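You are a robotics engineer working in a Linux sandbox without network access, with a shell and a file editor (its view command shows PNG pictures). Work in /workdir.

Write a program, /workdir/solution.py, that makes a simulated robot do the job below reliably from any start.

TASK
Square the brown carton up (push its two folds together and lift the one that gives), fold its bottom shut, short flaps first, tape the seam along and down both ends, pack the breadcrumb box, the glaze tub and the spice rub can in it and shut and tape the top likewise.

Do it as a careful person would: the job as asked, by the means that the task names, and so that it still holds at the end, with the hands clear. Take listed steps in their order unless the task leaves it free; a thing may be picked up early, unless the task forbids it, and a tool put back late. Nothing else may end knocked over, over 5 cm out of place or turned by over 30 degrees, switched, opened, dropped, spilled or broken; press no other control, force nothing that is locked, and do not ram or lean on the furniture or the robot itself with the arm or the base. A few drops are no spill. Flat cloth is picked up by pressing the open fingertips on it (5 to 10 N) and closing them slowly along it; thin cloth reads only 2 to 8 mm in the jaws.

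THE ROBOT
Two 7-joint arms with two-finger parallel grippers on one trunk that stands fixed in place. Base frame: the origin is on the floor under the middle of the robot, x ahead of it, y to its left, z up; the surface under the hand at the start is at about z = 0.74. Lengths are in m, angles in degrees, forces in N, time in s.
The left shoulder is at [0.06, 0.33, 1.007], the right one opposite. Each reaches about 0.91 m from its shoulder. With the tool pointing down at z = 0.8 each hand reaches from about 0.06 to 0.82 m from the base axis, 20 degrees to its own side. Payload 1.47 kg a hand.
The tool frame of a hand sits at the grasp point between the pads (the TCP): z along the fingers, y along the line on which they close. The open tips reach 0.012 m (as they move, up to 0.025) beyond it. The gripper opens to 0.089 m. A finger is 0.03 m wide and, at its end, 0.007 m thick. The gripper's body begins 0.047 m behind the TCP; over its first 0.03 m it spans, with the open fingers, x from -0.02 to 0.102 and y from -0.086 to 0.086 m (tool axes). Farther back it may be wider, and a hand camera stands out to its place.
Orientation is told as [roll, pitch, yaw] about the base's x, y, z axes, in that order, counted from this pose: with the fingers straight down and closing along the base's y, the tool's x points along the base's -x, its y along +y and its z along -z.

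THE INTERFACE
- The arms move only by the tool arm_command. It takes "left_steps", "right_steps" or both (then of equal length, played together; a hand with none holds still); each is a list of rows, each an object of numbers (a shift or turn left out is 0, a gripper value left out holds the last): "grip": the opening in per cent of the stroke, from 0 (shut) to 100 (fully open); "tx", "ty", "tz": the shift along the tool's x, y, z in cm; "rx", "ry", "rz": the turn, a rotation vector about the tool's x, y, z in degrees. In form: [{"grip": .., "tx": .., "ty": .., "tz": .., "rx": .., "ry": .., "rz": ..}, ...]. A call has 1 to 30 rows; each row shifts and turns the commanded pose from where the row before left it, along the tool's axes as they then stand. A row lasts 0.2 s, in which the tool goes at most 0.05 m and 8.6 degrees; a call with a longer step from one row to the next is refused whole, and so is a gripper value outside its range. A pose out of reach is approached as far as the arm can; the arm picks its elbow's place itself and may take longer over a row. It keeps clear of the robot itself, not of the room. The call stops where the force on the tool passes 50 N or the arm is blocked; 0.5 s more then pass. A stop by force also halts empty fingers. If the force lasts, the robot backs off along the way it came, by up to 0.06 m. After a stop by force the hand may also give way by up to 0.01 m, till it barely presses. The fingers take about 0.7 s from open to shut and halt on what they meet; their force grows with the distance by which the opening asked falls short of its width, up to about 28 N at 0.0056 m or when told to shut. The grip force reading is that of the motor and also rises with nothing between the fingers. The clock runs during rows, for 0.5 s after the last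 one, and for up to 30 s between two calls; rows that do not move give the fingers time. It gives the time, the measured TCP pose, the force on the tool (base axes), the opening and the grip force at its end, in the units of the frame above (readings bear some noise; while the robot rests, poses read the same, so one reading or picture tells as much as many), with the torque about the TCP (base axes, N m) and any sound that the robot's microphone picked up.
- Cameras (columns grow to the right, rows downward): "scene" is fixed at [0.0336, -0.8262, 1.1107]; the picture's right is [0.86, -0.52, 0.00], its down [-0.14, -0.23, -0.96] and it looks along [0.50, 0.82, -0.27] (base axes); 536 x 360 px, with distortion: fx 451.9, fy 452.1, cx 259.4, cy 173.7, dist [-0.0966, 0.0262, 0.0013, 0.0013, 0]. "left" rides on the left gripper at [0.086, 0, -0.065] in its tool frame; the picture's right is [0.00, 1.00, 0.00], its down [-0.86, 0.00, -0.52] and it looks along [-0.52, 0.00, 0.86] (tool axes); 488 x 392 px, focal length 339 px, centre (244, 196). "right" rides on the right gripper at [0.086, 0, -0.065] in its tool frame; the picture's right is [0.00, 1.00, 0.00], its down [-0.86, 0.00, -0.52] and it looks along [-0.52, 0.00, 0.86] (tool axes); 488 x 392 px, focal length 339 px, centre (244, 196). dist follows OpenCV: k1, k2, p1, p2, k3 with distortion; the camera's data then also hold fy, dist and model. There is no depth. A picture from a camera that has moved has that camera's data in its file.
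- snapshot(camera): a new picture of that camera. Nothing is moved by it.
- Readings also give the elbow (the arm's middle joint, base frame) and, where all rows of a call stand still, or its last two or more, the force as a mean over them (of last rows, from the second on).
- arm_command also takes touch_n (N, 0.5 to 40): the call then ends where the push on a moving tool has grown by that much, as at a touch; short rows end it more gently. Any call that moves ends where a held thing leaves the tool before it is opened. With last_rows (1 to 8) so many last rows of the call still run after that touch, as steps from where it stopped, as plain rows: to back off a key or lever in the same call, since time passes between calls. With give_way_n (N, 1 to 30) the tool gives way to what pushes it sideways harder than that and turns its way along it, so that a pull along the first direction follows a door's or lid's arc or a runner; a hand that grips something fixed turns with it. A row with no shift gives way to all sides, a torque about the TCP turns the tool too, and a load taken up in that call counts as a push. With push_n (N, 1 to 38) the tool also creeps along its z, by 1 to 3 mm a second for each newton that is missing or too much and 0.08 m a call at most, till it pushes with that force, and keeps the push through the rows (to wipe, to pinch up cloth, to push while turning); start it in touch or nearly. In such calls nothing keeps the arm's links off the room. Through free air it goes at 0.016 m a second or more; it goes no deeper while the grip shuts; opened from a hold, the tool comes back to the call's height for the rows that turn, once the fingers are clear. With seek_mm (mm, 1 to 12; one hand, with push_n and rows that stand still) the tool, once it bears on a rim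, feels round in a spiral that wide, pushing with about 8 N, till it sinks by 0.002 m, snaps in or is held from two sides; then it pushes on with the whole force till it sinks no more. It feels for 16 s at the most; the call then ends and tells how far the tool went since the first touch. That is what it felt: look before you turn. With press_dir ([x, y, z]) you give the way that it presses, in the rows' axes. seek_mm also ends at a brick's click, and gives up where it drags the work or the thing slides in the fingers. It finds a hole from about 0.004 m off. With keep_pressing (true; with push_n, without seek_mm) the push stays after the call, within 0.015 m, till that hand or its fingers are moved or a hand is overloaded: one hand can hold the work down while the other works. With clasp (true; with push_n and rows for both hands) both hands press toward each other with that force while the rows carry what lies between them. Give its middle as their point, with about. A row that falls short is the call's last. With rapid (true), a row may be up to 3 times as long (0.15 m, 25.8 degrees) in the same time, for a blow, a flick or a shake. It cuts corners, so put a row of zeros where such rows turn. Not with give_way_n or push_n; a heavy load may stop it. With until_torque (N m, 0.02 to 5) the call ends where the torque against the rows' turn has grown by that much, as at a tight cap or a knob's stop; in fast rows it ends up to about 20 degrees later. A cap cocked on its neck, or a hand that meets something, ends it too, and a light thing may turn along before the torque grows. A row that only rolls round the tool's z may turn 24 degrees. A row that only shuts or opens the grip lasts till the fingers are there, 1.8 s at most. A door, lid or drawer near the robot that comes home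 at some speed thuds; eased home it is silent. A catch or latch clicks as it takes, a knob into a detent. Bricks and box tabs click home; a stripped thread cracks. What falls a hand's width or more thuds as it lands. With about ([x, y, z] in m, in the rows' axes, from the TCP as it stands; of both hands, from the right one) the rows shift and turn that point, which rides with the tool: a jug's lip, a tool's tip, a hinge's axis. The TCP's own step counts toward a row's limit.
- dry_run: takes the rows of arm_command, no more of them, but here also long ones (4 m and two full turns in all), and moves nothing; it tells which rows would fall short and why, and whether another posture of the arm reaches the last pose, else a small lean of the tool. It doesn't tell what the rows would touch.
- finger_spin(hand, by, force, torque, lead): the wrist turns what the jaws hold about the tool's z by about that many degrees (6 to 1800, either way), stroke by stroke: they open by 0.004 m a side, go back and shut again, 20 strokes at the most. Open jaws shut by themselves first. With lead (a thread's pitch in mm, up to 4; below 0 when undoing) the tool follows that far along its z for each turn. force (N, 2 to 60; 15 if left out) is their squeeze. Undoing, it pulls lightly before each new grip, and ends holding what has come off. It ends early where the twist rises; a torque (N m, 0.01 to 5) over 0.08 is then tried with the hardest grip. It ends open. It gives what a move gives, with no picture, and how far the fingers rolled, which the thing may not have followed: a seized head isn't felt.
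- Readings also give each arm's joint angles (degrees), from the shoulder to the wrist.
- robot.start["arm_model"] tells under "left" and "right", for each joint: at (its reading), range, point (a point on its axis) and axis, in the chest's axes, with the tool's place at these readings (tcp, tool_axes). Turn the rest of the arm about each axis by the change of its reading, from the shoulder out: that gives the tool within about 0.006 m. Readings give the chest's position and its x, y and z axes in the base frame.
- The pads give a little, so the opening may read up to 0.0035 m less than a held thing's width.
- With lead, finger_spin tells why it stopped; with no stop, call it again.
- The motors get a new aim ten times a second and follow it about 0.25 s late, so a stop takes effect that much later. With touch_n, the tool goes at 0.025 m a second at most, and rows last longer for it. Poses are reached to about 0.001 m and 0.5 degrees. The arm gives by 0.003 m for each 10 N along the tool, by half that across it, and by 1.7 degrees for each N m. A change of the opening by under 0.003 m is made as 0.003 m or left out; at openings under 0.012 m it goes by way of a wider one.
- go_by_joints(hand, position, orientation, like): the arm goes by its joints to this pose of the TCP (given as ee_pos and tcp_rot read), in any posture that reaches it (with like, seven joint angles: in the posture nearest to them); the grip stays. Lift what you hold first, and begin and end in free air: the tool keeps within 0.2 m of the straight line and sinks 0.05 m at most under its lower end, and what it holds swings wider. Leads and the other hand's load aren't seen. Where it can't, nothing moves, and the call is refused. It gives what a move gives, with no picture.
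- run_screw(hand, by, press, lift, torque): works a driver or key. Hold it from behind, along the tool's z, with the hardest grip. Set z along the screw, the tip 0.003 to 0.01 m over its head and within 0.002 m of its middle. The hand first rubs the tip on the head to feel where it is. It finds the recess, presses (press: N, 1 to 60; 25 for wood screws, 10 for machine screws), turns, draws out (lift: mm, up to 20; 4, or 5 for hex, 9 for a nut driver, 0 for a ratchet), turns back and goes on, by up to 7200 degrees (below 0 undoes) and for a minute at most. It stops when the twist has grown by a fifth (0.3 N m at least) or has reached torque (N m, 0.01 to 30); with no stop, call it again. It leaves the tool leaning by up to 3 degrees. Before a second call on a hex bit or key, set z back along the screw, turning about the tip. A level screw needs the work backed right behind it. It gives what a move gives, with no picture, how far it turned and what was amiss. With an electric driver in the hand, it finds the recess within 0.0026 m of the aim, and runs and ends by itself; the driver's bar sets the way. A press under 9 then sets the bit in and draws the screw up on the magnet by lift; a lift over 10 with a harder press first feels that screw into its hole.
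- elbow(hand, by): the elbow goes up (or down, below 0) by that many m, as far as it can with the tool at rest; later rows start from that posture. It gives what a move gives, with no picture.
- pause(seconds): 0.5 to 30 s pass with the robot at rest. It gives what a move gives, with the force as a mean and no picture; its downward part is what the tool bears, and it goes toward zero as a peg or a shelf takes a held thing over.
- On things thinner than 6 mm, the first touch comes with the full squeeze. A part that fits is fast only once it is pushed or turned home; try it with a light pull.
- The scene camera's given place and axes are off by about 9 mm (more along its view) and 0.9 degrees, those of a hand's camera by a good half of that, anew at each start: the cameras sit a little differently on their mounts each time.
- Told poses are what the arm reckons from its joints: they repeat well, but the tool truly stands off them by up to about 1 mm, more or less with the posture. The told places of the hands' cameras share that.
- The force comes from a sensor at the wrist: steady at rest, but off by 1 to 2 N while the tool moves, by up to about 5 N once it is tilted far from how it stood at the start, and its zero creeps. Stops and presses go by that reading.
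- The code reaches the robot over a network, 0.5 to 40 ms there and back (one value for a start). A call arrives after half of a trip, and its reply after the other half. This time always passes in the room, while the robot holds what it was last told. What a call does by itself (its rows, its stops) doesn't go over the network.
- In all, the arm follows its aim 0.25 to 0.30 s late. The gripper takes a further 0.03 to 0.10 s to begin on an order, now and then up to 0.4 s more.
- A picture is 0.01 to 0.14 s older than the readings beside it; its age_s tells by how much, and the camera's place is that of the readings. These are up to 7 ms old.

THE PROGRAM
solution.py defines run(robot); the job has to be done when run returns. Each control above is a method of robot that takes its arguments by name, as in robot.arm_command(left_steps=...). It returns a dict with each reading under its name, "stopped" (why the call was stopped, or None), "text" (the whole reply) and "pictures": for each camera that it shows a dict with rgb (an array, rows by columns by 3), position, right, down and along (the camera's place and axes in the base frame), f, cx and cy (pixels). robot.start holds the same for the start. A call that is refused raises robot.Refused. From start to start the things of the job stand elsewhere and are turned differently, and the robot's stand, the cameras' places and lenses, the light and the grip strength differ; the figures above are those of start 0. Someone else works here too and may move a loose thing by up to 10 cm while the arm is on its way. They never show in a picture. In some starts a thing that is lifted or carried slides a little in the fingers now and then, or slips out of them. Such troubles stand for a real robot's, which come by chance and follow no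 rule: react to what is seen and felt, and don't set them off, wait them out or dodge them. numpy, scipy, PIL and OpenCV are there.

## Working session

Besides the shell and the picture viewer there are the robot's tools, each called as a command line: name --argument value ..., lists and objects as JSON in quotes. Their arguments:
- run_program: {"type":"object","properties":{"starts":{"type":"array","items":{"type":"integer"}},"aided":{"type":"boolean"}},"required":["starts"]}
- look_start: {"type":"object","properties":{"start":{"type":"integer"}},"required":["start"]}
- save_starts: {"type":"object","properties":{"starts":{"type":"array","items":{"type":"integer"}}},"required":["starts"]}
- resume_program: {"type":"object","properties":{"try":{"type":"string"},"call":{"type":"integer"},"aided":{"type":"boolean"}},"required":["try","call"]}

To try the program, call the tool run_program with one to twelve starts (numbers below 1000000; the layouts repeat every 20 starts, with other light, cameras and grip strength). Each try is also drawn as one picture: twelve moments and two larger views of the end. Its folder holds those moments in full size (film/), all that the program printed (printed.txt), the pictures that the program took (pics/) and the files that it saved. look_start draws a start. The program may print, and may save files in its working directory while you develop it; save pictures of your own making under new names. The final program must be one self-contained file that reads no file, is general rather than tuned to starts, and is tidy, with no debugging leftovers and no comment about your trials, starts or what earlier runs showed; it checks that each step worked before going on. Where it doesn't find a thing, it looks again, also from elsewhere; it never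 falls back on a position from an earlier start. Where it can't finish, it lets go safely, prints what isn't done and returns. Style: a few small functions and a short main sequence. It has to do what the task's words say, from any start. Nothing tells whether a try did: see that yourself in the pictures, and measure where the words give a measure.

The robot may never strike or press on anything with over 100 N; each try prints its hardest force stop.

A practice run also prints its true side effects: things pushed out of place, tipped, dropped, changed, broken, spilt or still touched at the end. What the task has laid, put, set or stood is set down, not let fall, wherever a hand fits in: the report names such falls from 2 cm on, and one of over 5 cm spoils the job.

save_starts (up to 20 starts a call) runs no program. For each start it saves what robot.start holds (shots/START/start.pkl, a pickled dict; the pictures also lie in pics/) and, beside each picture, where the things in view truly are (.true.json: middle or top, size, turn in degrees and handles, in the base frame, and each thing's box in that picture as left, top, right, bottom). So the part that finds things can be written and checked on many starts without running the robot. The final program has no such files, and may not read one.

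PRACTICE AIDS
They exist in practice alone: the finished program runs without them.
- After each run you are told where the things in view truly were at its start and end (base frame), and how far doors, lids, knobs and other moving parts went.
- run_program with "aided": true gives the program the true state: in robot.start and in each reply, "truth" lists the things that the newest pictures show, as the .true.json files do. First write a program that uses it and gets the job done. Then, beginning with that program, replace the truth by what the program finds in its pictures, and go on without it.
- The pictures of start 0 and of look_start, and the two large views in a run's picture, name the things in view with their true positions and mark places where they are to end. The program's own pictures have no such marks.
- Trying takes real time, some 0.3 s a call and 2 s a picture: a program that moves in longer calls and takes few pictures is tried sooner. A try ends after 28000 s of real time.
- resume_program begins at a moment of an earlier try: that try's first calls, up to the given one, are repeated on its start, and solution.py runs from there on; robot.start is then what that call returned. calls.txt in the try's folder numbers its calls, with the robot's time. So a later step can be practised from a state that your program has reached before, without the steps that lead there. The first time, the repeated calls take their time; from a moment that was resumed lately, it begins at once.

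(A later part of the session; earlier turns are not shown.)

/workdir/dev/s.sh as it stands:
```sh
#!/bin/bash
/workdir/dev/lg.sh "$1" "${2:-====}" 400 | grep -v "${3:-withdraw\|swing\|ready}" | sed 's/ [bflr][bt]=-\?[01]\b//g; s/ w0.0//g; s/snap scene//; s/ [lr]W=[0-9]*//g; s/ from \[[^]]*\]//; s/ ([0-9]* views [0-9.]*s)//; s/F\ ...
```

run_program --starts '[27,28,30,26]' --aided true

```text
start 27: the program ran to its end; ended at 1079 s after 539 calls; force stops 0; side effects: none; picture: runs/057_start27/film.png
truly, at the start (base frame, m): brown carton middle [0.363, -0.042, 0.742], turned -86.0 degrees; breadcrumb box middle [0.489, 0.178, 0.76], turned 96.0 degrees; brown carton inside top [0.318, -0.045, 0.818], turned -86.0 degrees; glaze tub middle [0.319, 0.246, 0.761], turned 2.0 degrees; spice rub can middle [0.436, 0.328, 0.758], turned 100.0 degrees; brown carton back top flap middle [0.461, -0.185, 0.751], turned to 0.0 degrees (shut 90.0, open 0.0); brown carton back wall middle [0.373, -0.191, 0.751], turned to 178.0 degrees (shut 90.0, open 0.0); brown carton right top flap middle [0.46, -0.216, 0.744], turned to -0.0 degrees (shut 90.0, open 0.0); brown carton front top flap middle [0.452, -0.036, 0.742], turned to 0.0 degrees (shut 90.0, open 0.0); brown carton left top flap middle [0.446, -0.006, 0.748], turned to 0.0 degrees (shut 90.0, open 0.0); brown carton right wall middle [0.375, -0.222, 0.744], turned to 2.0 degrees (shut 90.0, open 0.0); brown carton left wall middle [0.361, -0.012, 0.748], turned to 2.0 degrees (shut 90.0, open 0.0); carton leaflet middle [0.684, -0.098, 0.873], turned -90.0 degrees; brown carton back bottom flap middle [0.284, -0.197, 0.751], turned to 0.0 degrees (shut 90.0, open 0.0); brown carton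 right bottom flap middle [0.29, -0.227, 0.744], turned to -0.0 degrees (shut 90.0, open 0.0); brown carton front bottom flap middle [0.274, -0.048, 0.742], turned to 0.0 degrees (shut 90.0, open 0.0)
truly, at the end (base frame, m): brown carton middle [0.419, -0.114, 0.792], turned -90.0 degrees; breadcrumb box middle [0.489, 0.178, 0.76], turned 96.0 degrees; brown carton inside top [0.342, -0.114, 0.748], turned -90.0 degrees; glaze tub middle [0.319, 0.246, 0.761], turned 2.0 degrees; spice rub can middle [0.436, 0.328, 0.758], turned 100.0 degrees; brown carton left top flap middle [0.342, -0.011, 0.877], turned to 1.0 degrees (shut 90.0, open 0.0); brown carton right top flap middle [0.343, -0.224, 0.877], turned to -0.0 degrees (shut 90.0, open 0.0); brown carton front top flap middle [0.419, -0.114, 0.881], turned to -0.2 degrees (shut 90.0, open 0.0); brown carton back top flap middle [0.264, -0.12, 0.881], turned to -1.5 degrees (shut 90.0, open 0.0); brown carton left wall middle [0.342, -0.01, 0.793], turned to 87.7 degrees (shut 90.0, open 0.0); brown carton right wall middle [0.342, -0.224, 0.793], turned to 87.7 degrees (shut 90.0, open 0.0); red tape gun middle [0.412, -0.432, 0.769], turned 10.0 degrees; brown carton back wall middle [0.265, -0.12, 0.793], turned to 92.3 degrees (shut 90.0, open 0.0); brown carton left bottom flap middle [0.343, -0.049, 0.746], turned to 89.8 degrees (shut 90.0, open 0.0)
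truly, parts that move: brown carton back top flap turns from 90 (shut) to 0 (open) degrees: 0 at the start, -1.9 to 3.7 on the way, -1.5 at the end; brown carton back wall turns from 90 (shut) to 0 (open) degrees: 178 at the start, 45 to 178 on the way, 92.3 at the end; brown carton right top flap turns from 90 (shut) to 0 (open) degrees: -0 at the start, -0 to -0 on the way, -0 at the end; brown carton front top flap turns from 90 (shut) to 0 (open) degrees: 0 at the start, -1.9 to 1.2 on the way, -0.2 at the end; brown carton left top flap turns from 90 (shut) to 0 (open) degrees: 0 at the start, 0 to 1 on the way, 1 at the end; brown carton right wall turns from 90 (shut) to 0 (open) degrees: 2 at the start, 2 to 135 on the way, 87.7 at the end; brown carton left wall turns from 90 (shut) to 0 (open) degrees: 2 at the start, 2 to 135.1 on the way, 87.7 at the end; brown carton back bottom flap turns from 90 (shut) to 0 (open) degrees: 0 at the start, -2 to 90.3 on the way, 89.9 at the end
Trying to spread the top's long flaps: the hands did not get to the carton.
Trying to spread the top's long flaps: the hands did not get to the carton.
Trying to spread the top's long flaps: the hands did not get to the carton.
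Trying to spread the top's long flaps: the hands did not get to the carton.
Trying to spread the top's long flaps: the hands did not get to the carton.
Not done: spread the top's long flaps; pack the breadcrumb box; pack the glaze tub; pack the spice rub can; raise the top's long flaps; fold the top's short flaps; turn the top's seam to the tape gun; fold the top's long flaps; tape the top; put the tape gun back

start 28: the program ran to its end; ended at 629 s after 400 calls; force stops 0; side effects: none; picture: runs/057_start28/film.png
truly, at the start (base frame, m): brown carton middle [0.36, -0.031, 0.742], turned -67.0 degrees; breadcrumb box middle [0.497, 0.169, 0.76], turned 166.0 degrees; brown carton inside top [0.319, -0.048, 0.818], turned -67.0 degrees; glaze tub middle [0.51, 0.288, 0.761], turned 110.0 degrees; spice rub can middle [0.377, 0.236, 0.758], turned 2.0 degrees; brown carton back top flap middle [0.499, -0.135, 0.751], turned to 0.0 degrees (shut 90.0, open 0.0); brown carton right top flap middle [0.507, -0.164, 0.744], turned to -0.0 degrees (shut 90.0, open 0.0); brown carton back wall middle [0.417, -0.169, 0.751], turned to 178.0 degrees (shut 90.0, open 0.0); brown carton right wall middle [0.429, -0.197, 0.744], turned to 2.0 degrees (shut 90.0, open 0.0); brown carton front top flap middle [0.442, 0.004, 0.742], turned to 0.0 degrees (shut 90.0, open 0.0); carton leaflet middle [0.718, -0.013, 0.873], turned -91.0 degrees; brown carton left top flap middle [0.427, 0.03, 0.748], turned to 0.0 degrees (shut 90.0, open 0.0); brown carton left wall middle [0.348, -0.003, 0.748], turned to 2.0 degrees (shut 90.0, open 0.0); brown carton back bottom flap middle [0.335, -0.203, 0.751], turned to 0.0 degrees (shut 90.0, open 0.0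); brown carton right bottom flap middle [0.351, -0.229, 0.744], turned to -0.0 degrees (shut 90.0, open 0.0); brown carton front bottom flap middle [0.278, -0.065, 0.742], turned to 0.0 degrees (shut 90.0, open 0.0)
truly, at the end (base frame, m): brown carton middle [0.326, -0.037, 0.866], turned -159.0 degrees; breadcrumb box middle [0.497, 0.169, 0.76], turned 166.0 degrees; glaze tub middle [0.51, 0.288, 0.761], turned 110.0 degrees; spice rub can middle [0.377, 0.236, 0.758], turned 2.0 degrees; brown carton front bottom flap middle [0.337, -0.065, 0.94], turned to 53.1 degrees (shut 90.0, open 0.0); brown carton left bottom flap middle [0.416, -0.083, 0.914], turned to 88.1 degrees (shut 90.0, open 0.0); brown carton back bottom flap middle [0.368, -0.153, 0.94], turned to 53.0 degrees (shut 90.0, open 0.0); brown carton left wall middle [0.452, -0.07, 0.866], turned to 88.6 degrees (shut 90.0, open 0.0); brown carton right bottom flap middle [0.289, -0.134, 0.914], turned to 88.1 degrees (shut 90.0, open 0.0); brown carton back wall middle [0.379, -0.181, 0.866], turned to 91.4 degrees (shut 90.0, open 0.0); brown carton right wall middle [0.253, -0.147, 0.866], turned to 88.6 degrees (shut 90.0, open 0.0); brown carton left top flap middle [0.452, -0.07, 0.782], turned to 0.0 degrees (shut 90.0, open 0.0); brown carton front top flap middle [0.327, -0.037, 0.778], turned to 0.8 degrees (shut 90.0, open 0.0); brown carton back top flap middle [0.378, -0.18, 0.778], turned to 1.3 degrees (shut 90.0, open 0.0); red tape gun middle [0.496, -0.451, 0.769], turned 15.0 degrees
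truly, parts that move: brown carton back top flap turns from 90 (shut) to 0 (open) degrees: 0 at the start, 0 to 3.4 on the way, 1.3 at the end; brown carton right top flap turns from 90 (shut) to 0 (open) degrees: -0 at the start, -0 to -0 on the way, -0 at the end; brown carton back wall turns from 90 (shut) to 0 (open) degrees: 178 at the start, 45 to 178 on the way, 91.4 at the end; brown carton right wall turns from 90 (shut) to 0 (open) degrees: 2 at the start, 2 to 135 on the way, 88.6 at the end; brown carton front top flap turns from 90 (shut) to 0 (open) degrees: 0 at the start, -1.6 to 0.9 on the way, 0.8 at the end; brown carton left top flap turns from 90 (shut) to 0 (open) degrees: 0 at the start, 0 to 0 on the way, 0 at the end; brown carton left wall turns from 90 (shut) to 0 (open) degrees: 2 at the start, 2 to 135.1 on the way, 88.6 at the end; brown carton back bottom flap turns from 90 (shut) to 0 (open) degrees: 0 at the start, -2 to 90.3 on the way, 53 at the end
Broke off: the tape did not come off the roll.
Trying to tape the bottom: the carton has not taken its new shape.
Broke off: the tape did not come off the roll.
Trying to tape the bottom: the carton has not taken its new shape.
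Broke off: the right hand felt nothing to press on.
Trying to tape the bottom: the carton has not taken its new shape.
Broke off: the right hand felt nothing to press on.
Trying to tape the bottom: the carton has not taken its new shape.
Broke off: the right hand felt nothing to press on.
Trying to tape the bottom: the carton has not taken its new shape.
Not done: tape the bottom; put the tape gun back; lay the carton over; stand it top up; spread the top's long flaps; pack the breadcrumb box; pack the glaze tub; pack the spice rub can; raise the top's long flaps; fold the top's short flaps; turn the top's seam to the tape gun; fold the top's long flaps; tape the top; put the tape gun back

start 30: the program ran to its end; ended at 643 s after 400 calls; force stops 0; side effects: none; picture: runs/057_start30/film.png
truly, at the start (base frame, m): brown carton middle [0.394, -0.011, 0.742], turned -94.0 degrees; breadcrumb box middle [0.265, 0.249, 0.76], turned -168.0 degrees; brown carton inside top [0.349, -0.008, 0.818], turned -94.0 degrees; glaze tub middle [0.411, 0.372, 0.761], turned 154.0 degrees; spice rub can middle [0.547, 0.333, 0.758], turned -40.0 degrees; carton leaflet middle [0.684, -0.048, 0.873], turned -90.0 degrees; brown carton front top flap middle [0.483, -0.016, 0.742], turned to 0.0 degrees (shut 90.0, open 0.0); brown carton left top flap middle [0.481, 0.014, 0.748], turned to 0.0 degrees (shut 90.0, open 0.0); brown carton back top flap middle [0.473, -0.166, 0.751], turned to 0.0 degrees (shut 90.0, open 0.0); brown carton left wall middle [0.396, 0.019, 0.748], turned to 2.0 degrees (shut 90.0, open 0.0); brown carton back wall middle [0.384, -0.16, 0.751], turned to 178.0 degrees (shut 90.0, open 0.0); brown carton left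 bottom flap middle [0.311, 0.025, 0.748], turned to 0.0 degrees (shut 90.0, open 0.0); brown carton front bottom flap middle [0.305, -0.005, 0.742], turned to 0.0 degrees (shut 90.0, open 0.0); brown carton back bottom flap middle [0.295, -0.154, 0.751], turned to 0.0 degrees (shut 90.0, open 0.0); red tape gun middle [0.409, -0.384, 0.769], turned 10.0 degrees
truly, at the end (base frame, m): brown carton middle [0.296, -0.026, 0.866], turned -157.0 degrees; breadcrumb box middle [0.265, 0.249, 0.76], turned -168.0 degrees; brown carton inside top [0.326, -0.096, 0.911], turned -157.0 degrees; glaze tub middle [0.411, 0.372, 0.761], turned 154.0 degrees; spice rub can middle [0.547, 0.333, 0.758], turned -40.0 degrees; brown carton front bottom flap middle [0.308, -0.054, 0.94], turned to 53.1 degrees (shut 90.0, open 0.0); brown carton left bottom flap middle [0.387, -0.069, 0.914], turned to 88.6 degrees (shut 90.0, open 0.0); brown carton back bottom flap middle [0.34, -0.141, 0.94], turned to 53.1 degrees (shut 90.0, open 0.0); brown carton left wall middle [0.422, -0.056, 0.866], turned to 88.0 degrees (shut 90.0, open 0.0); brown carton right bottom flap middle [0.261, -0.125, 0.914], turned to 88.6 degrees (shut 90.0, open 0.0); brown carton back wall middle [0.351, -0.169, 0.866], turned to 92.0 degrees (shut 90.0, open 0.0); brown carton left top flap middle [0.422, -0.056, 0.782], turned to 0.0 degrees (shut 90.0, open 0.0); brown carton right wall middle [0.225, -0.139, 0.866], turned to 88.0 degrees (shut 90.0, open 0.0); red tape gun middle [0.43, -0.386, 0.769], turned 8.0 degrees; brown carton front top flap middle [0.296, -0.025, 0.778], turned to -0.6 degrees (shut 90.0, open 0.0); brown carton back top flap middle [0.351, -0.168, 0.778], turned to 1.3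 degrees (shut 90.0, open 0.0)
truly, parts that move: brown carton front top flap turns from 90 (shut) to 0 (open) degrees: 0 at the start, -2 to 1.2 on the way, -0.6 at the end; brown carton left top flap turns from 90 (shut) to 0 (open) degrees: 0 at the start, 0 to 0 on the way, 0 at the end; brown carton back top flap turns from 90 (shut) to 0 (open) degrees: 0 at the start, 0 to 3 on the way, 1.3 at the end; brown carton left wall turns from 90 (shut) to 0 (open) degrees: 2 at the start, 2 to 135.1 on the way, 88 at the end; brown carton back wall turns from 90 (shut) to 0 (open) degrees: 178 at the start, 45 to 178 on the way, 92 at the end; brown carton left bottom flap turns from 90 (shut) to 0 (open) degrees: 0 at the start, 0 to 135.6 on the way, 88.6 at the end; brown carton front bottom flap turns from 90 (shut) to 0 (open) degrees: 0 at the start, 0 to 90.3 on the way, 53.1 at the end; brown carton back bottom flap turns from 90 (shut) to 0 (open) degrees: 0 at the start, -2.1 to 90.3 on the way, 53.1 at the end
Broke off: the right hand felt nothing to press on.
Trying to tape the bottom: the carton has not taken its new shape.
Broke off: the right hand felt nothing to press on.
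Trying to tape the bottom: the carton has not taken its new shape.
Broke off: the right hand felt nothing to press on.
Trying to tape the bottom: the carton has not taken its new shape.
Broke off: the right hand felt nothing to press on.
Trying to tape the bottom: the carton has not taken its new shape.
Broke off: the right hand felt nothing to press on.
Trying to tape the bottom: the carton has not taken its new shape.
Not done: tape the bottom; put the tape gun back; lay the carton over; stand it top up; spread the top's long flaps; pack the breadcrumb box; pack the glaze tub; pack the spice rub can; raise the top's long flaps; fold the top's short flaps; turn the top's seam to the tape gun; fold the top's long flaps; tape the top; put the tape gun back

start 26: the program ran to its end; ended at 660 s after 412 calls; force stops 0; side effects: none; picture: runs/057_start26/film.png
truly, at the start (base frame, m): brown carton middle [0.486, -0.054, 0.742], turned -78.0 degrees; breadcrumb box middle [0.473, 0.236, 0.76], turned -7.0 degrees; brown carton inside top [0.442, -0.064, 0.818], turned -78.0 degrees; glaze tub middle [0.356, 0.104, 0.761], turned -39.0 degrees; spice rub can middle [0.574, 0.254, 0.758], turned 149.0 degrees; brown carton back bottom flap middle [0.431, -0.22, 0.751], turned to 0.0 degrees (shut 90.0, open 0.0); brown carton front bottom flap middle [0.399, -0.073, 0.742], turned to 0.0 degrees (shut 90.0, open 0.0); brown carton back wall middle [0.518, -0.201, 0.751], turned to 178.0 degrees (shut 90.0, open 0.0); brown carton left bottom flap middle [0.397, -0.043, 0.748], turned to 0.0 degrees (shut 90.0, open 0.0); brown carton left wall middle [0.479, -0.025, 0.748], turned to 2.0 degrees (shut 90.0, open 0.0); brown carton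 right bottom flap middle [0.441, -0.248, 0.744], turned to -0.0 degrees (shut 90.0, open 0.0); brown carton back top flap middle [0.605, -0.182, 0.751], turned to 0.0 degrees (shut 90.0, open 0.0); brown carton front top flap middle [0.573, -0.035, 0.742], turned to 0.0 degrees (shut 90.0, open 0.0); brown carton left top flap middle [0.562, -0.007, 0.748], turned to 0.0 degrees (shut 90.0, open 0.0); brown carton right top flap middle [0.607, -0.212, 0.744], turned to -0.0 degrees (shut 90.0, open 0.0); carton leaflet middle [0.756, -0.155, 0.873], turned -89.0 degrees
truly, at the end (base frame, m): brown carton middle [0.495, -0.123, 0.792], turned -90.0 degrees; breadcrumb box middle [0.46, 0.144, 0.76], turned -49.0 degrees; brown carton inside top [0.419, -0.123, 0.748], turned -90.0 degrees; glaze tub middle [0.356, 0.104, 0.761], turned -39.0 degrees; spice rub can middle [0.574, 0.254, 0.758], turned 149.0 degrees; brown carton right top flap middle [0.42, -0.233, 0.878], turned to -0.0 degrees (shut 90.0, open 0.0); brown carton left top flap middle [0.418, -0.02, 0.878], turned to 0.8 degrees (shut 90.0, open 0.0); brown carton back top flap middle [0.329, -0.13, 0.879], turned to -20.6 degrees (shut 90.0, open 0.0); brown carton front top flap middle [0.51, -0.123, 0.879], turned to -21.6 degrees (shut 90.0, open 0.0); brown carton right wall middle [0.419, -0.233, 0.793], turned to 87.5 degrees (shut 90.0, open 0.0); brown carton left wall middle [0.418, -0.019, 0.793], turned to 87.5 degrees (shut 90.0, open 0.0); red tape gun middle [0.456, -0.414, 0.769], turned 18.0 degrees; brown carton back wall middle [0.342, -0.13, 0.793], turned to 92.5 degrees (shut 90.0, open 0.0)
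truly, parts that move: brown carton back bottom flap turns from 90 (shut) to 0 (open) degrees: 0 at the start, -2.2 to 90.3 on the way, 89.8 at the end; brown carton front bottom flap turns from 90 (shut) to 0 (open) degrees: 0 at the start, 0 to 90.3 on the way, 90.2 at the end; brown carton back wall turns from 90 (shut) to 0 (open) degrees: 178 at the start, 45 to 178 on the way, 92.5 at the end; brown carton left bottom flap turns from 90 (shut) to 0 (open) degrees: 0 at the start, 0 to 130.3 on the way, 89.8 at the end; brown carton left wall turns from 90 (shut) to 0 (open) degrees: 2 at the start, 2 to 135.1 on the way, 87.5 at the end; brown carton right bottom flap turns from 90 (shut) to 0 (open) degrees: -0 at the start, -0 to 137.5 on the way, 89.9 at the end; brown carton back top flap turns from 90 (shut) to 0 (open) degrees: 0 at the start, -42.3 to 2.9 on the way, -20.6 at the end; brown carton front top flap turns from 90 (shut) to 0 (open) degrees: 0 at the start, -43.7 to 0.9 on the way, -21.6 at the end
Broke off: a thing slipped out of the left hand.
Trying to pack the breadcrumb box: the right arm has no posture for its next path.
Trying to pack the breadcrumb box: the right arm has no posture for its next path.
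Trying to pack the breadcrumb box: the right arm has no posture for its next path.
Trying to pack the breadcrumb box: the right arm has no posture for its next path.
Trying to pack the breadcrumb box: the right arm has no posture for its next path.
Not done: pack the breadcrumb box; pack the glaze tub; pack the spice rub can; raise the top's long flaps; fold the top's short flaps; turn the top's seam to the tape gun; fold the top's long flaps; tape the top; put the tape gun back
```

```bash
cd /workdir; cat dev/lg.sh; dev/s.sh 057_start30 "==== 6" | head -48
```

```text
#!/bin/bash
# lg.sh RUN [pattern-from] : compact log
d=$(ls -d /workdir/runs/$1* | head -1); sed -n "/${2:-====}/,\$p" $d/log.txt | grep -v "snap left\|snap right" | sed 's/\b0\.\([0-9]\)/.\1/g; s/  */ /g; s/ \]/]/g' | cut -c1-${3:-260}
==== 6 tape the bottom (after call 151)
152 250.0 tape>tape>hold_seam>approach r5 |L [.42 .058 1.177] |R [.42 -.33 1.178] 
153 255.3 tape>tape>hold_seam>approach hand=left |L [.42 .029 1.08] q[14 -2 25 100 1 82 -119] |R [.42 -.33 1.178] 
154 256.9 tape>tape>hold_seam>approach l5 |L [.295 -.103 1.018] w71.2 |R [.42 -.33 1.178] 
 FIT#27 tape>tape>hold_seam>approach carton[0/1] .68 [ .375 -.073 -158.099] TRUE mid=[ .374 -.073 .866] yaw=-157.0 tilt=90 bb=46 bW=93 fb=53 lb=89 rb=89
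156 258.0 tape>tape>hold_seam>approach l1 touch_n=5 |L [.295 -.102 1.006] w71.2 |R [.42 -.33 1.178] 
 FIT#28 tape>tape>hold_seam>approach carton[0/1] .67 [ .375 -.073 -158.185] TRUE mid=[ .374 -.073 .866] yaw=-157.0 tilt=90 bb=46 bW=93 fb=53 lb=89 rb=89
158 260.1 tape>tape>hold_seam l7 |L [.296 -.104 .949] F[-1. .3 8.1] w73.3 |R [.42 -.33 1.178] 
159 261.4 tape>tape>hold_seam>press l1 |L [.296 -.104 .946] F[-.2 -.2 8.2] w72.3 |R [.42 -.33 1.178] 
160 262.2 tape>tape>hold_seam>press l1 |L [.296 -.104 .944] F[-1.2 1. 9.7] w72.8 |R [.42 -.33 1.178] 
161 263.0 tape>tape>hold_seam>press l1 |L [.296 -.104 .941] F[-1.1 .2 10.1] w73.3 |R [.42 -.33 1.178] 
162 263.7 tape>tape>hold_seam>press l1 |L [.296 -.104 .94] F[-1.1 .4 11.1] w73.6 |R [.42 -.33 1.178] 
163 264.5 tape>tape>hold_seam>press l1 |L [.296 -.104 .94] F[-1.1 1.2 13.3] w74.1 |R [.42 -.33 1.178] 
164 265.3 tape>tape>hold_seam>press l1 |L [.296 -.104 .939] F[-.2 1.8 14.3] w74.1 |R [.42 -.33 1.178] 
165 266.0 tape>tape>hold_seam>press l1 |L [.297 -.105 .939] F[-.8 2.1 15.4] w74.9 |R [.42 -.33 1.178] 
 SEAM#29 .215 [ .373 -.073 -157.798] TRUE mid=[ .375 -.074 .866] yaw=-157.0 tilt=90 bb=90 bt=2 bW=92 fb=90 lb=90 rb=90
167 270.6 tape>tape>take_gun>approach hand=right |L [.297 -.105 .939] F[-.8 1.8 15.2] w74.9 |R [.419 -.405 1.081] q[-37 -23 20 119 8 83 -29]
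168 272.1 tape>tape>take_gun>approach r5 |L [.297 -.105 .939] F[0. 1.6 15.8] w74.9 |R [.378 -.406 .889] w44.5
 FIT#30 tape>tape>take_gun>approach tape gun[0/1] .88 [ .406 -.387 9.179] TRUE [.409, -.384, .769] yaw=10.0 tilt=0
170 277.6 tape>tape>take_gun>approach r7 touch_n=5 |L [.297 -.105 .939] F[0. 1.5 15.6] w74.9 |R [.377 -.407 .768] w44.5
 FIT#31 tape>tape>take_gun>approach tape gun[0/1] .90 [ .408 -.384 4.115] TRUE [.409, -.384, .769] yaw=10.0 tilt=0
172 278.9 tape>tape>take_gun>take r1 |L [.297 -.105 .939] F[0. 1.4 15.5] w74.9 |R [.376 -.407 .77] F[1.6 .8 2.5] w22.1
173 281.0 tape>tape>take_gun r7 |L [.297 -.105 .939] F[0. 1.5 15.6] w74.9 |R [.375 -.407 1.] F[-.1 .1 -4.4] w22.1
174 285.7 tape>tape>run_gun r21 |L [.297 -.105 .938] F[-.2 1.1 15.5] w74.9 |R [.544 -.004 1.151] F[.6 -.7 -4.6] w22.1 ROLLER -136 59 e95
175 287.5 tape>tape>run_gun r6 |L [.297 -.105 .939] F[-.3 1.2 15.7] w74.9 |R [.544 -.004 1.039] F[.4 -.1 -4.3] w22.1 ROLLER -136 -54 e95
176 288.3 tape>tape>run_gun>press r1 |L [.297 -.105 .939] F[.1 1.2 15.2] w74.9 |R [.539 -.006 1.039] F[-.2 -.2 -4.1] w22.1 ROLLER -131 -53 e95
177 289.1 tape>tape>run_gun>press r1 |L [.297 -.105 .939] F[-.2 1.3 15.5] w74.9 |R [.535 -.007 1.038] F[.6 -.1 -4.4] w22.1 ROLLER -126 -54 e95
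178 289.9 tape>tape>run_gun>press r1 |L [.296 -.105 .939] F[-1.3 1.1 15.7] w74.9 |R [.532 -.009 1.039] F[2.3 1.1 -4.1] w22.1 ROLLER -123 -53 e95
179 290.6 tape>tape>run_gun>press r1 |L [.295 -.105 .939] F[-2. .9 15.4] w74.9 |R [.529 -.011 1.04] F[3.6 1. -3.7] w22.1 ROLLER -121 -53 e94
180 291.4 tape>tape>run_gun>press r1 |L [.295 -.105 .939] F[-2.4 .7 15.4] w75.1 |R [.526 -.011 1.039] F[4.3 1.4 -3.9] w22.4 ROLLER -119 -54 e94
181 292.1 tape>tape>run_gun>press r1 |L [.295 -.105 .939] F[-2.9 .7 15.4] w75.1 |R [.524 -.013 1.04] F[4.9 2.1 -4.] w22.4 ROLLER -117 -54 e94
182 292.9 tape>tape>run_gun>press r1 |L [.295 -.106 .939] F[-3. .7 15.3] w75.1 |R [.523 -.013 1.04] F[4.9 2. -4.] w22.9 ROLLER -116 -53 e94
183 293.7 tape>tape>run_gun>press r1 |L [.294 -.106 .939] F[-3.3 .7 15.4] w75.1 |R [.522 -.013 1.04] F[4.9 2. -4.1] w22.9 ROLLER -115 -53 e94
184 294.5 tape>tape>run_gun>press r1 |L [.294 -.106 .938] F[-3.4 .7 15.3] w75.1 |R [.52 -.014 1.04] F[4.9 2.2 -4.2] w23.1 ROLLER -114 -53 e93
185 295.2 tape>tape>run_gun>press r1 |L [.294 -.106 .938] F[-3.4 .3 15.] w75.1 |R [.519 -.014 1.04] F[5.2 2.4 -4.2] w23.1 ROLLER -112 -53 e93
186 296.0 tape>tape>run_gun>press r1 |L [.294 -.106 .938] F[-3.2 .4 14.9] w75.1 |R [.517 -.015 1.04] F[5. 2.3 -4.] w23.7 ROLLER -111 -53 e93
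187 296.8 tape>tape>run_gun>press r1 |L [.294 -.106 .938] F[-3.2 .3 15.1] w75.1 |R [.517 -.015 1.04] F[5.1 2.2 -4.2] w23.7 ROLLER -110 -53 e93
188 297.5 tape>tape>run_gun>press r1 |L [.294 -.106 .938] F[-3.3 .3 14.9] w75.1 |R [.515 -.016 1.04] F[5. 2.4 -4.2] w23.7 ROLLER -108 -53 e93
189 298.3 tape>tape>run_gun>press r1 |L [.294 -.106 .938] F[-3.3 0. 14.7] w75.1 |R [.514 -.016 1.04] F[5.1 2.3 -4.3] w23.9 ROLLER -107 -53 e93
190 299.1 tape>tape>run_gun>press r1 |L [.294 -.106 .938] F[-3.4 -.3 14.5] w75.1 |R [.513 -.017 1.04] F[4.7 2.3 -4.2] w23.9 ROLLER -106 -53 e93
191 299.8 tape>tape>run_gun>press r1 |L [.294 -.106 .938] F[-3.5 -.3 14.7] w75.1 |R [.512 -.018 1.04] F[5. 2.4 -4.5] w24.4 ROLLER -105 -53 e93
192 300.6 tape>tape>run_gun>press r1 |L [.294 -.106 .938] F[-3.2 -.2 14.7] w75.1 |R [.511 -.018 1.04] F[5. 2.3 -4.3] w24.4 ROLLER -103 -53 e93
193 301.4 tape>tape>run_gun>press r1 |L [.294 -.106 .938] F[-3.3 -.3 14.6] w75.1 |R [.51 -.018 1.041] F[5. 2.3 -4.3] w24.4 ROLLER -103 -53 e93
194 302.1 tape>tape>run_gun>press r1 |L [.294 -.106 .938] F[-2.9 -.4 14.1] w75.1 |R [.508 -.019 1.04] F[4.8 2.2 -4.4] w24.7 ROLLER -100 -54 e93
195 303.5 tape>tape>run_gun>shift r4 |L [.295 -.106 .938] F[-2.2 .2 13.8] w74.9 |R [.538 -.006 1.039] F[.6 .1 -4.5] w22.1 ROLLER -128 -53 e95
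196 306.3 tape>tape>run_gun r11 |L [.295 -.106 .938] F[-1.9 .2 13.7] w74.9 |R [.525 -.227 1.159] F[.4 .4 -4.2] w22.1 ROLLER -79 60 e80
197 310.7 tape>tape>run_gun>lay_gun_down r19 |L [.295 -.106 .938] F[-2. .7 14.1] w74.9 |R [.376 -.408 .83] F[.8 -.2 -2.4] w22.1 ROLLER -41 -86 e-1
198 313.9 tape>tape>run_gun>lay_gun_down r2 touch_n=10 |L [.295 -.106 .942] F[-1.3 .7 6.7] w72.8 |R [.376 -.408 .774] F[-.6 -.1 -2.3] w22.1 ROLLER -41 -144 e-0 STOP stopped in row 2 (right hand): the 
```

```bash
cd /workdir; for r in 27 28 30 26; do echo "-- $r"; grep -h "FIT#\|^====" runs/057_start$r/log.txt | sed 's/ from \[[^]]*\]//; s/ TRUE.*//; s/FIT#//; s/  */ /g' | awk '/^====/{printf "\n%s:",$2; next} {for(i=1;i<=NF;i++) if($i ~ /\/[0-9]\]$/){ t=$2; sub(/.*>/,"",t); printf " %s%s=%s", (t=="still_there"?"s":"f"), substr($i,length($i)-3,1), $(i+1)}}' | cut -c1-200; echo; done
```

```text
-- 27

0: f0=0.99 f0=0.17 f0=0.97 f0=0.94 f0=-0.00 f0=0.97 f0=0.96
1: s0=0.98 s0=0.97 f0=0.91
2: s0=0.77 s0=0.91 f0=0.95
3: s0=0.92 s0=0.95 f0=0.90 f0=0.90 f0=0.29
4: f0=0.79 f0=0.78 f0=0.85 f0=0.86 f0=0.86
5: s0=0.80 s0=0.88 f0=0.95
6: f0=0.66 f0=0.63 f0=0.85 f0=0.80 f0=0.96 f0=0.86 f0=0.84 f0=0.89 f0=0.89 f0=0.86
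7:
8: s0=0.63 s0=0.97 f0=0.91
9: s0=0.89 s0=0.81 f0=0.96
10: s0=0.97 f0=0.92 s0=0.97 f0=0.93 s0=0.97 f0=0.93 s0=0.97 f0=0.92
10: s0=0.97 f0=0.93 s0=0.97 f0=0.93 s0=0.97 f0=0.92 s0=0.97 f0=0.93
10: s0=0.97 f0=0.93 s0=0.96 f0=0.93 s0=0.97 f0=0.93 s0=0.96 f0=0.93
10: s0=0.96 f0=0.93 s0=0.97 f0=0.93 s0=0.96 f0=0.93 s0=0.97 f0=0.93
10: s0=0.96 f0=0.93 s0=0.96 f0=0.93 s0=0.97 f0=0.93 s0=0.96 f0=0.93

-- 28

0: f0=0.99 f0=0.97 f0=0.92 f0=0.97 f0=0.97
1: s0=0.98 s0=0.97 f0=0.93
2: s0=0.71 s0=0.79 f0=0.94
3: s0=0.84 s0=0.84 f0=0.93
4: f0=0.82 f0=0.80 f0=0.91
5: s0=0.80 s0=0.77 f0=0.93
6: f0=0.74 f0=0.71 f0=0.84 f0=0.67 f1=0.93
6: f0=0.74 f0=0.72 f0=0.85 f0=0.72 f1=0.91
6: f0=0.69 f0=0.69 f0=0.87 f0=0.77 f1=0.92
6: f0=0.69 f0=0.69 f0=0.88 f0=0.79 f1=0.90
6: f0=0.69 f0=0.69 f0=0.88 f0=0.78 f1=0.92

-- 30

0: f0=0.98 f0=0.11 f0=0.94 f0=0.26 f0=0.97 f0=-0.00 f0=0.97 f0=-0.00 f0=0.95
1: s0=0.97 s0=0.97 f0=0.96
2: s0=0.69 f0=0.96 s0=0.69 s0=0.82 f0=0.94
3: s0=0.92 s0=0.93 f0=0.94
4: f0=0.76 f0=0.77 f0=0.94
5: s0=0.77 s0=0.81 f0=0.95
6: f0=0.68 f0=0.67 f0=0.88 f0=0.90 f1=0.92
6: f0=0.70 f0=0.65 f0=0.90 f0=0.92 f1=0.92
6: f0=0.71 f0=0.65 f0=0.91 f0=0.92 f1=0.92
6: f0=0.71 f0=0.67 f0=0.91 f0=0.92 f1=0.92
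6: f0=0.73 f0=0.67 f0=0.92 f0=0.92 f1=0.93

-- 26

0: f0=0.99 f0=0.96 f0=0.90 f0=-0.00 f0=0.98 f0=-0.00 f0=0.94
1: s0=0.99 s0=0.95 f0=0.98 s0=0.98 s0=0.96 f0=0.95
2: s0=0.74 s0=0.86 f0=0.90
3: s0=0.88 s0=0.87 f0=0.92
4: f0=0.82 f0=0.79 f0=0.91
5: s0=0.79 s0=0.67 f0=0.96
6: f0=0.64 f0=0.64 f0=0.87 f0=0.80 f0=0.86 f0=0.87 f0=0.84
7:
8: s0=0.60 s0=0.96 f0=0.90 f0=0.89 f0=0.61
9: s0=0.96 s0=0.93 f0=0.94
10: s0=0.98 f0=0.95 s0=0.98 f0=0.95 s0=0.98 s0=0.81 f0=0.95
11: s0=0.98 s0=0.98 f0=0.95
11: s0=0.00
11: s0=0.00
11: s0=0.00
11: s0=0.00
```

```bash
cd /workdir; cat dev/tl.py dev/rl.py; for r in 28 27 26; do echo "-- $r"; grep "ROLLER" runs/057_start$r/log.txt | grep -v "lay_gun\|steady" | sed 's/ |L.*|R [^F]*F/ F/; s/tape>tape>run_gun//; s/  */ /g; s/heard: //; s/, //g' | cut -d' ' -f1,3- | head -$([ $r = 28 ] && echo 44 || echo 24) | cut -c1-110; done
```

```text
"""tl.py RUN [a b]: taping log with the carton's true place"""
import re,sys,glob
L=open(glob.glob(f'/workdir/runs/{sys.argv[1]}*/log.txt')[0]).read().split('\n'); a,b=(int(sys.argv[2]),int(sys.argv[3])) if len(sys.argv)>3 else (0,99999); last=None; o=''
for l in L:
    m=re.match(r'(\d+) ([\d.]+) (\S+)',l)
    s=re.match(r'(\d+) snap scene\s+mid=\[ *(\S+) +(\S+) .*yaw=(\S+)',l)
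    if s and a<=int(s[1])<=b and s.groups()[1:]!=last: last=s.groups()[1:]; print('      TRUE',*last,*re.findall(r'[bf][bt]=\d\d+',l))
    if 'TAPE' in l or l.startswith('!!'): print(l[:120])
    if not m or not a<=int(m[1])<=b or not ('>tape' in l or ' tape' in l) or re.search('find|approach|withdraw|ready|swing',m[3]): continue
    r=re.search(r'ROLLER (-?\d+ -?\d+ e-?\d+)',l); f=re.findall(r'F\[([^]]*)\] w([\d.]+)',l); h=re.search(r'heard: ([\w, ]+)',l)
    if 'shift' in m[3] and not h and 'STOP' not in l: continue
    print(m[1],m[3].split('>')[-1][:2],'L' if ' left=' in l else 'R',r[1] if r else '','|',*f[0][0].split(),'|',*f[1][0].split(),f[1][1] if 23<float(f[1][1])<40 else '',h[1] if h else '', 'STOP' if 'STOP' in l else '')
"""rl.py RUN a b [stride]: compact roller log"""
import re,sys,glob
L=open(glob.glob(f'/workdir/runs/{sys.argv[1]}*/log.txt')[0]).read().split('\n'); a,b=int(sys.argv[2]),int(sys.argv[3]); st=int(sys.argv[4]) if len(sys.argv)>4 else 1
for l in L:
    m=re.match(r'(\d+) ([\d.]+) (\S+)',l)
    if not m or not a<=int(m[1])<=b: continue
    r=re.search(r'ROLLER (-?\d+ -?\d+ e-?\d+)',l); f=re.findall(r'F\[([^]]*)\] w([\d.]+)',l); h=re.search(r'heard: (\w+)',l)
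    if r and ((int(m[1])-a)%st==0 or h): print(m[1],m[3].split('>')[-1][:2],r[1],'L',*f[0][0].split(),'R',*f[1][0].split(),f[1][1] if abs(float(f[1][1])-22)>.7 else '',h[1] if h else '', 'STOP' if 'STOP' in l else '')
-- 28
159 right=22 F[-0.9 -0.8 -3.8] w22.1 ROLLER -137 60 e94
160 right=6 F[-1.1 -0.2 -3.6] w22.1 ROLLER -136 -52 e95
161 >press right=1 F[-1. -0.4 -3.5] w22.1 ROLLER -131 -52 e95
162 >press right=1 F[-1.2 -0.2 -3.6] w22.1 ROLLER -127 -51 e95
163 >press right=1 F[-1.1 0. -3.6] w22.1 ROLLER -123 -51 e95
164 >press right=1 F[1.3 0.4 -3.4] w22.1 ROLLER -121 -52 e94
165 >press right=1 F[2.7 0.7 -3.4] w22.1 ROLLER -119 -52 e93
166 >press right=1 F[3.7 1.4 -2.9] w22.3 ROLLER -118 -52 e93
167 >press right=1 F[3.6 1.4 -2.8] w22.3 ROLLER -117 -51 e93
168 >press right=1 F[3.9 1.7 -3.1] w22.3 ROLLER -116 -52 e93
169 >press right=1 F[4.1 1.6 -3.2] w22.8 ROLLER -115 -52 e93
170 >press right=1 F[4.2 1.6 -3.2] w22.8 ROLLER -115 -52 e93
171 >press right=1 F[4.1 1.8 -3.1] w22.8 ROLLER -114 -52 e93
172 >press right=1 F[4.5 1.8 -2.9] w22.8 ROLLER -113 -52 e93
173 >press right=1 F[4.5 1.8 -2.9] w23.2 ROLLER -112 -52 e93
174 >press right=1 F[4.5 2.1 -3. ] w23.2 ROLLER -111 -52 e93
175 right=16 F[-1.2 -0.1 -3.6] w22.1 ROLLER -97 22 e95 riprip
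176 >press right=1 F[-1.4 -0.2 -3.5] w22.1 ROLLER -98 19 e95
177 >press right=1 F[-1.3 -0.2 -3.5] w22.1 ROLLER -97 17 e95
178 >press right=1 F[-0.6 0. 1.6] w22.1 ROLLER -97 16 e95
179 >press right=1 F[-0.3 0.4 4.8] w22.1 ROLLER -96 16 e95
180 right=17 F[0.1 0.5 8.9] w22.1 ROLLER -31 16 e90
181 >shift right=4 F[-1.3 -0.1 -3.8] w22.1 ROLLER -30 47 e90
182 right=7 F[-1.6 0.1 -3.5] w22.1 ROLLER -80 61 e80 snap
215 right=22 F[-1.3 -0.6 -3.5] w22.1 ROLLER -136 59 e95
216 right=6 F[-1.5 0. -3.1] w22.1 ROLLER -134 -53 e95
217 >press right=1 F[-1.1 -0.5 -3.5] w22.1 ROLLER -130 -53 e95
218 >press right=1 F[-1.2 -0.4 -3.7] w22.1 ROLLER -125 -52 e95
219 >press right=1 F[1. 0. -3.] w22.1 ROLLER -123 -53 e95
220 >press right=1 F[2.3 0.7 -3.2] w22.1 ROLLER -120 -52 e94
221 >press right=1 F[3.2 1.1 -3.2] w22.1 ROLLER -119 -53 e94
222 >press right=1 F[3.3 1.2 -3.2] w22.3 ROLLER -118 -53 e94
223 >press right=1 F[3.5 1.1 -3.4] w22.3 ROLLER -116 -53 e94
224 >press right=1 F[3.8 1.5 -3.4] w22.3 ROLLER -115 -53 e94
225 >press right=1 F[3.8 1.4 -3.5] w22.3 ROLLER -115 -53 e94
226 >press right=1 F[3.8 1.6 -3.5] w22.3 ROLLER -114 -53 e94
227 >press right=1 F[4. 1.5 -3.7] w22.8 ROLLER -113 -53 e94
228 >press right=1 F[3.4 1.7 -3.3] w22.8 ROLLER -112 -53 e94
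229 >press right=1 F[2.9 1.3 -4.2] w22.8 ROLLER -110 -53 e94
230 >press right=1 F[3.7 1.7 -3.4] w22.8 ROLLER -108 -53 e94
231 >press right=1 F[3.8 1.7 -3.5] w22.8 ROLLER -107 -53 e94
232 >press right=1 F[4. 1.8 -3.6] w22.8 ROLLER -107 -53 e94
233 >press right=1 F[4. 1.8 -3.6] w23.2 ROLLER -106 -52 e93
234 >press right=1 F[3.9 1.7 -3.7] w23.2 ROLLER -105 -53 e94
-- 27
174 right=21 F[-2.8 1.9 -3.7] w22.0 ROLLER -138 61 e94
175 right=6 F[-2.5 1.6 -3.4] w22.0 ROLLER -136 -51 e95
176 >press right=1 F[-2.5 1.9 -3.3] w22.0 ROLLER -131 -52 e95
177 >press right=1 F[-2.6 1.7 -3.4] w22.0 ROLLER -126 -52 e95
178 >press right=1 F[-2.8 2.1 -3.5] w22.0 ROLLER -121 -51 e95
179 >press right=1 F[-0.6 2.9 -3.3] w22.0 ROLLER -119 -51 e94
180 >press right=1 F[1.2 3.4 -3.1] w22.0 ROLLER -118 -51 e94
181 >press right=1 F[2.3 4.1 -2.9] w22.0 ROLLER -117 -51 e93
182 >press right=1 F[2.4 3.9 -2.8] w22.0 ROLLER -116 -52 e93
183 >press right=1 F[2.6 3.9 -2.9] w22.4 ROLLER -115 -52 e93
184 >press right=1 F[2.5 3.9 -3.1] w22.4 ROLLER -115 -52 e93
185 >press right=1 F[2.7 4.2 -2.8] w22.4 ROLLER -113 -52 e93
186 >press right=1 F[2.8 4.4 -2.7] w22.7 ROLLER -113 -52 e93
187 >press right=1 F[3. 4.4 -2.7] w22.7 ROLLER -112 -52 e93
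188 right=16 F[-3.1 2.1 -3.5] w22.0 ROLLER -98 22 e95 riprip
189 >press right=1 F[-2.8 1.7 -3.4] w22.0 ROLLER -98 20 e95
190 >press right=1 F[-2.6 1.8 -3.2] w22.0 ROLLER -98 17 e95
191 >press right=1 F[-2.9 1.9 -3.3] w22.0 ROLLER -98 15 e95
192 >press right=1 F[-2.7 2. -3.2] w22.0 ROLLER -98 12 e95
193 >press right=1 F[-2.3 2.2 1.1] w22.0 ROLLER -98 12 e95
194 >press right=1 F[-2.1 1.8 3.4] w22.0 ROLLER -98 11 e95
195 right=17 F[-1.4 2.2 8.7] w22.0 ROLLER -29 11 e90 riprip
205 >press right=1 F[-2.3 2.1 2.9] w22.0 ROLLER -27 11 e90
206 right=30 F[-1.8 3.1 13.4] w22.4 ROLLER 37 9 e65 ripripriprip
-- 26
191 right=22 F[1. 1.2 -5.4] w22.0 ROLLER -136 60 e95
192 right=6 F[0.9 0.7 -5.2] w22.0 ROLLER -136 -53 e95
193 >press right=1 F[0.9 1. -5.7] w22.0 ROLLER -131 -52 e95
194 >press right=1 F[1.4 1.1 -5.7] w22.0 ROLLER -126 -52 e95
195 >press right=1 F[1. 0.7 -5.4] w22.0 ROLLER -122 -52 e95
196 >press right=1 F[3.2 1.5 -5.1] w22.0 ROLLER -121 -53 e94
197 >press right=1 F[5.6 2.1 -5.1] w22.0 ROLLER -119 -53 e93
198 >press right=1 F[5.7 2.2 -4.6] w22.0 ROLLER -119 -53 e93
199 >press right=1 F[5.9 2.2 -4.5] w22.0 ROLLER -118 -52 e93
200 >press right=1 F[6.1 2.6 -5.1] w22.4 ROLLER -117 -52 e93
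201 >press right=1 F[6.4 2.3 -4.8] w22.4 ROLLER -117 -53 e93
202 >press right=1 F[7.1 2.5 -4.6] w22.4 ROLLER -116 -53 e93
203 right=16 F[0.8 1. -5.2] w22.0 ROLLER -101 22 e95 riprip
204 >press right=1 F[1.1 1.1 -5. ] w22.0 ROLLER -101 19 e95
205 >press right=1 F[0.7 0.7 -5.2] w22.0 ROLLER -102 16 e95
206 >press right=1 F[1.1 0.9 -4.1] w22.0 ROLLER -102 14 e95
207 >press right=1 F[1.8 0.8 1.2] w22.0 ROLLER -102 14 e95
208 right=18 F[1.7 1.3 5.7] w22.0 ROLLER -30 13 e90 riprip
218 >press right=1 F[1.3 1.2 1.4] w22.0 ROLLER -29 14 e90
219 right=30 F[2.3 2.2 11. ] w22.0 ROLLER 37 12 e65 ripripriprip
220 right=30 F[0.5 0.9 -5.6] w22.0 ROLLER 123 5 e45 ripriprip
221 right=6 F[0.8 0.8 -5.3] w22.0 ROLLER 134 -15 e45
222 >press right=1 F[0.8 1.2 -5.5] w22.0 ROLLER 129 -15 e45
223 >press right=1 F[0.5 0.9 -5.3] w22.0 ROLLER 125 -15 e45
```

```bash
cd /workdir; for r in 28 27 26; do echo "-- $r"; grep -h "SEAM#\|FIT.*tape gun" runs/057_start$r/log.txt | sed 's/ from \[[^]]*\]//; s/ ([0-9]* views [0-9.]*s)//; s/  */ /g; s/tilt=90.*//; s/tape>tape>//' | head -8 | cut -c1-170; done; python3 dev/rl.py 057_start28 236 252 | cut -c1-120; grep -h "^15[6-8] " runs/057_start28/log.txt | sed 's/ |L.*|R/ /' | cut -c1-150
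```

```text
-- 28
 FIT#2 survey>identify tape gun[0/1] 0.97 [ 0.482 -0.454 14.764] TRUE [0.483, -0.455, 0.769] yaw=14.0 tilt=0
 SEAM#23 0.242 [ 0.41 -0.093 -161.722] TRUE mid=[ 0.411 -0.091 0.866] yaw=-162.0 
 FIT#24 take_gun>approach tape gun[0/1] 0.84 [ 0.479 -0.457 13.878] TRUE [0.483, -0.455, 0.769] yaw=14.0 tilt=0
 FIT#25 take_gun>approach tape gun[0/1] 0.67 [ 0.478 -0.459 10.682] TRUE [0.483, -0.455, 0.769] yaw=14.0 tilt=0
 SEAM#29 0.223 [ 0.4 -0.095 -162.34 ] TRUE mid=[ 0.401 -0.095 0.867] yaw=-163.0 
 FIT#30 take_gun>approach tape gun[0/1] 0.85 [ 0.48 -0.456 14.55 ] TRUE [0.484, -0.454, 0.769] yaw=15.0 tilt=0
 FIT#31 take_gun>approach tape gun[0/1] 0.72 [ 0.479 -0.458 12.17 ] TRUE [0.484, -0.454, 0.769] yaw=15.0 tilt=0
 SEAM#35 0.217 [ 0.384 -0.097 -159.09 ] TRUE mid=[ 0.383 -0.097 0.867] yaw=-159.0 
-- 27
 FIT#2 survey>identify tape gun[0/1] 0.17 [ 0.509 -0.428 -29.791] TRUE [0.409, -0.434, 0.769] yaw=10.0 tilt=0
 FIT#3 survey>identify tape gun[0/1] 0.97 [ 0.411 -0.433 10.879] TRUE [0.409, -0.434, 0.769] yaw=10.0 tilt=0
 SEAM#29 0.250 [ 0.379 -0.075 -157.559] TRUE mid=[ 0.38 -0.075 0.866] yaw=-158.0 
 FIT#30 take_gun>approach tape gun[0/1] 0.85 [ 0.407 -0.434 9.836] TRUE [0.409, -0.434, 0.769] yaw=10.0 tilt=0
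 FIT#31 take_gun>approach tape gun[0/1] 0.80 [ 0.405 -0.415 -23.378] TRUE [0.409, -0.434, 0.769] yaw=10.0 tilt=0
 FIT#32 take_gun>approach tape gun[0/1] 0.96 [ 0.41 -0.433 10.197] TRUE [0.409, -0.434, 0.769] yaw=10.0 tilt=0
 FIT#33 take_gun>approach tape gun[0/1] 0.86 [ 0.406 -0.433 10.139] TRUE [0.409, -0.434, 0.769] yaw=10.0 tilt=0
 FIT#34 take_gun>approach tape gun[0/1] 0.84 [ 0.405 -0.413 -25.464] TRUE [0.409, -0.434, 0.769] yaw=10.0 tilt=0
-- 26
 FIT#2 survey>identify tape gun[0/1] 0.96 [ 0.452 -0.416 18.315] TRUE [0.452, -0.415, 0.769] yaw=18.0 tilt=0
 SEAM#28 0.213 [ 0.448 -0.11 -167.236] TRUE mid=[ 0.449 -0.108 0.866] yaw=-167.0 
 FIT#29 take_gun>approach tape gun[0/1] 0.87 [ 0.448 -0.417 17.283] TRUE [0.452, -0.415, 0.769] yaw=18.0 tilt=0
 FIT#30 take_gun>approach tape gun[0/1] 0.80 [ 0.448 -0.418 13.91 ] TRUE [0.452, -0.415, 0.769] yaw=18.0 tilt=0
236 pr -103 -53 e93 L -2.2 -1.2 14.4 R 4.5 1.7 -2.9 23.2  
237 ru -90 21 e95 L -2.6 -1.5 14.1 R -1.2 -0.6 -3.7   
238 pr -91 18 e95 L -2.5 -1.4 14.3 R -1.2 -0.6 -3.4   
239 pr -91 16 e95 L -2.5 -1.4 14.2 R -1.1 -0.7 -2.8   
240 pr -90 15 e95 L -2.4 -1.3 14.2 R -0.6 -1. 1.4   
241 pr -89 14 e96 L -2.5 -1.2 14.4 R -0.5 -1.1 2.4   
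242 pr -89 14 e96 L -2.5 -1. 14.3 R -0.6 -1.4 4.3   
243 ru -34 11 e89 L -3. -0.5 14.5 R 2.1 -0.2 2.1   
244 sh -29 46 e90 L -2.8 -0.9 14.1 R -1.2 -0.7 -3.8   
245 ru -79 59 e80 L -2.6 -0.7 14.3 R -1.2 -0.4 -3.3   
246 la -106 -90 e-0 L -2.5 -1.1 14.1 R -0.1 -0.6 -1.5   
247 la -106 -145 e-0 L -1.1 0.4 7.6 R -0.8 -0.9 -1.9   STOP
248 la -106 -147 e0 L -0.9 -0.2 6.8 R -0.6 -0.5 0.6 44.9  
156 snap right
157 250.1 tape>tape>take_gun>take right=1  [0.452 -0.48  0.769] F[-0.6 -0.4 0.5] w22.1
158 252.3 tape>tape>take_gun right=7  [0.451 -0.48  1.  ] F[-0.7 -0.2 -3.6] w22.1
```

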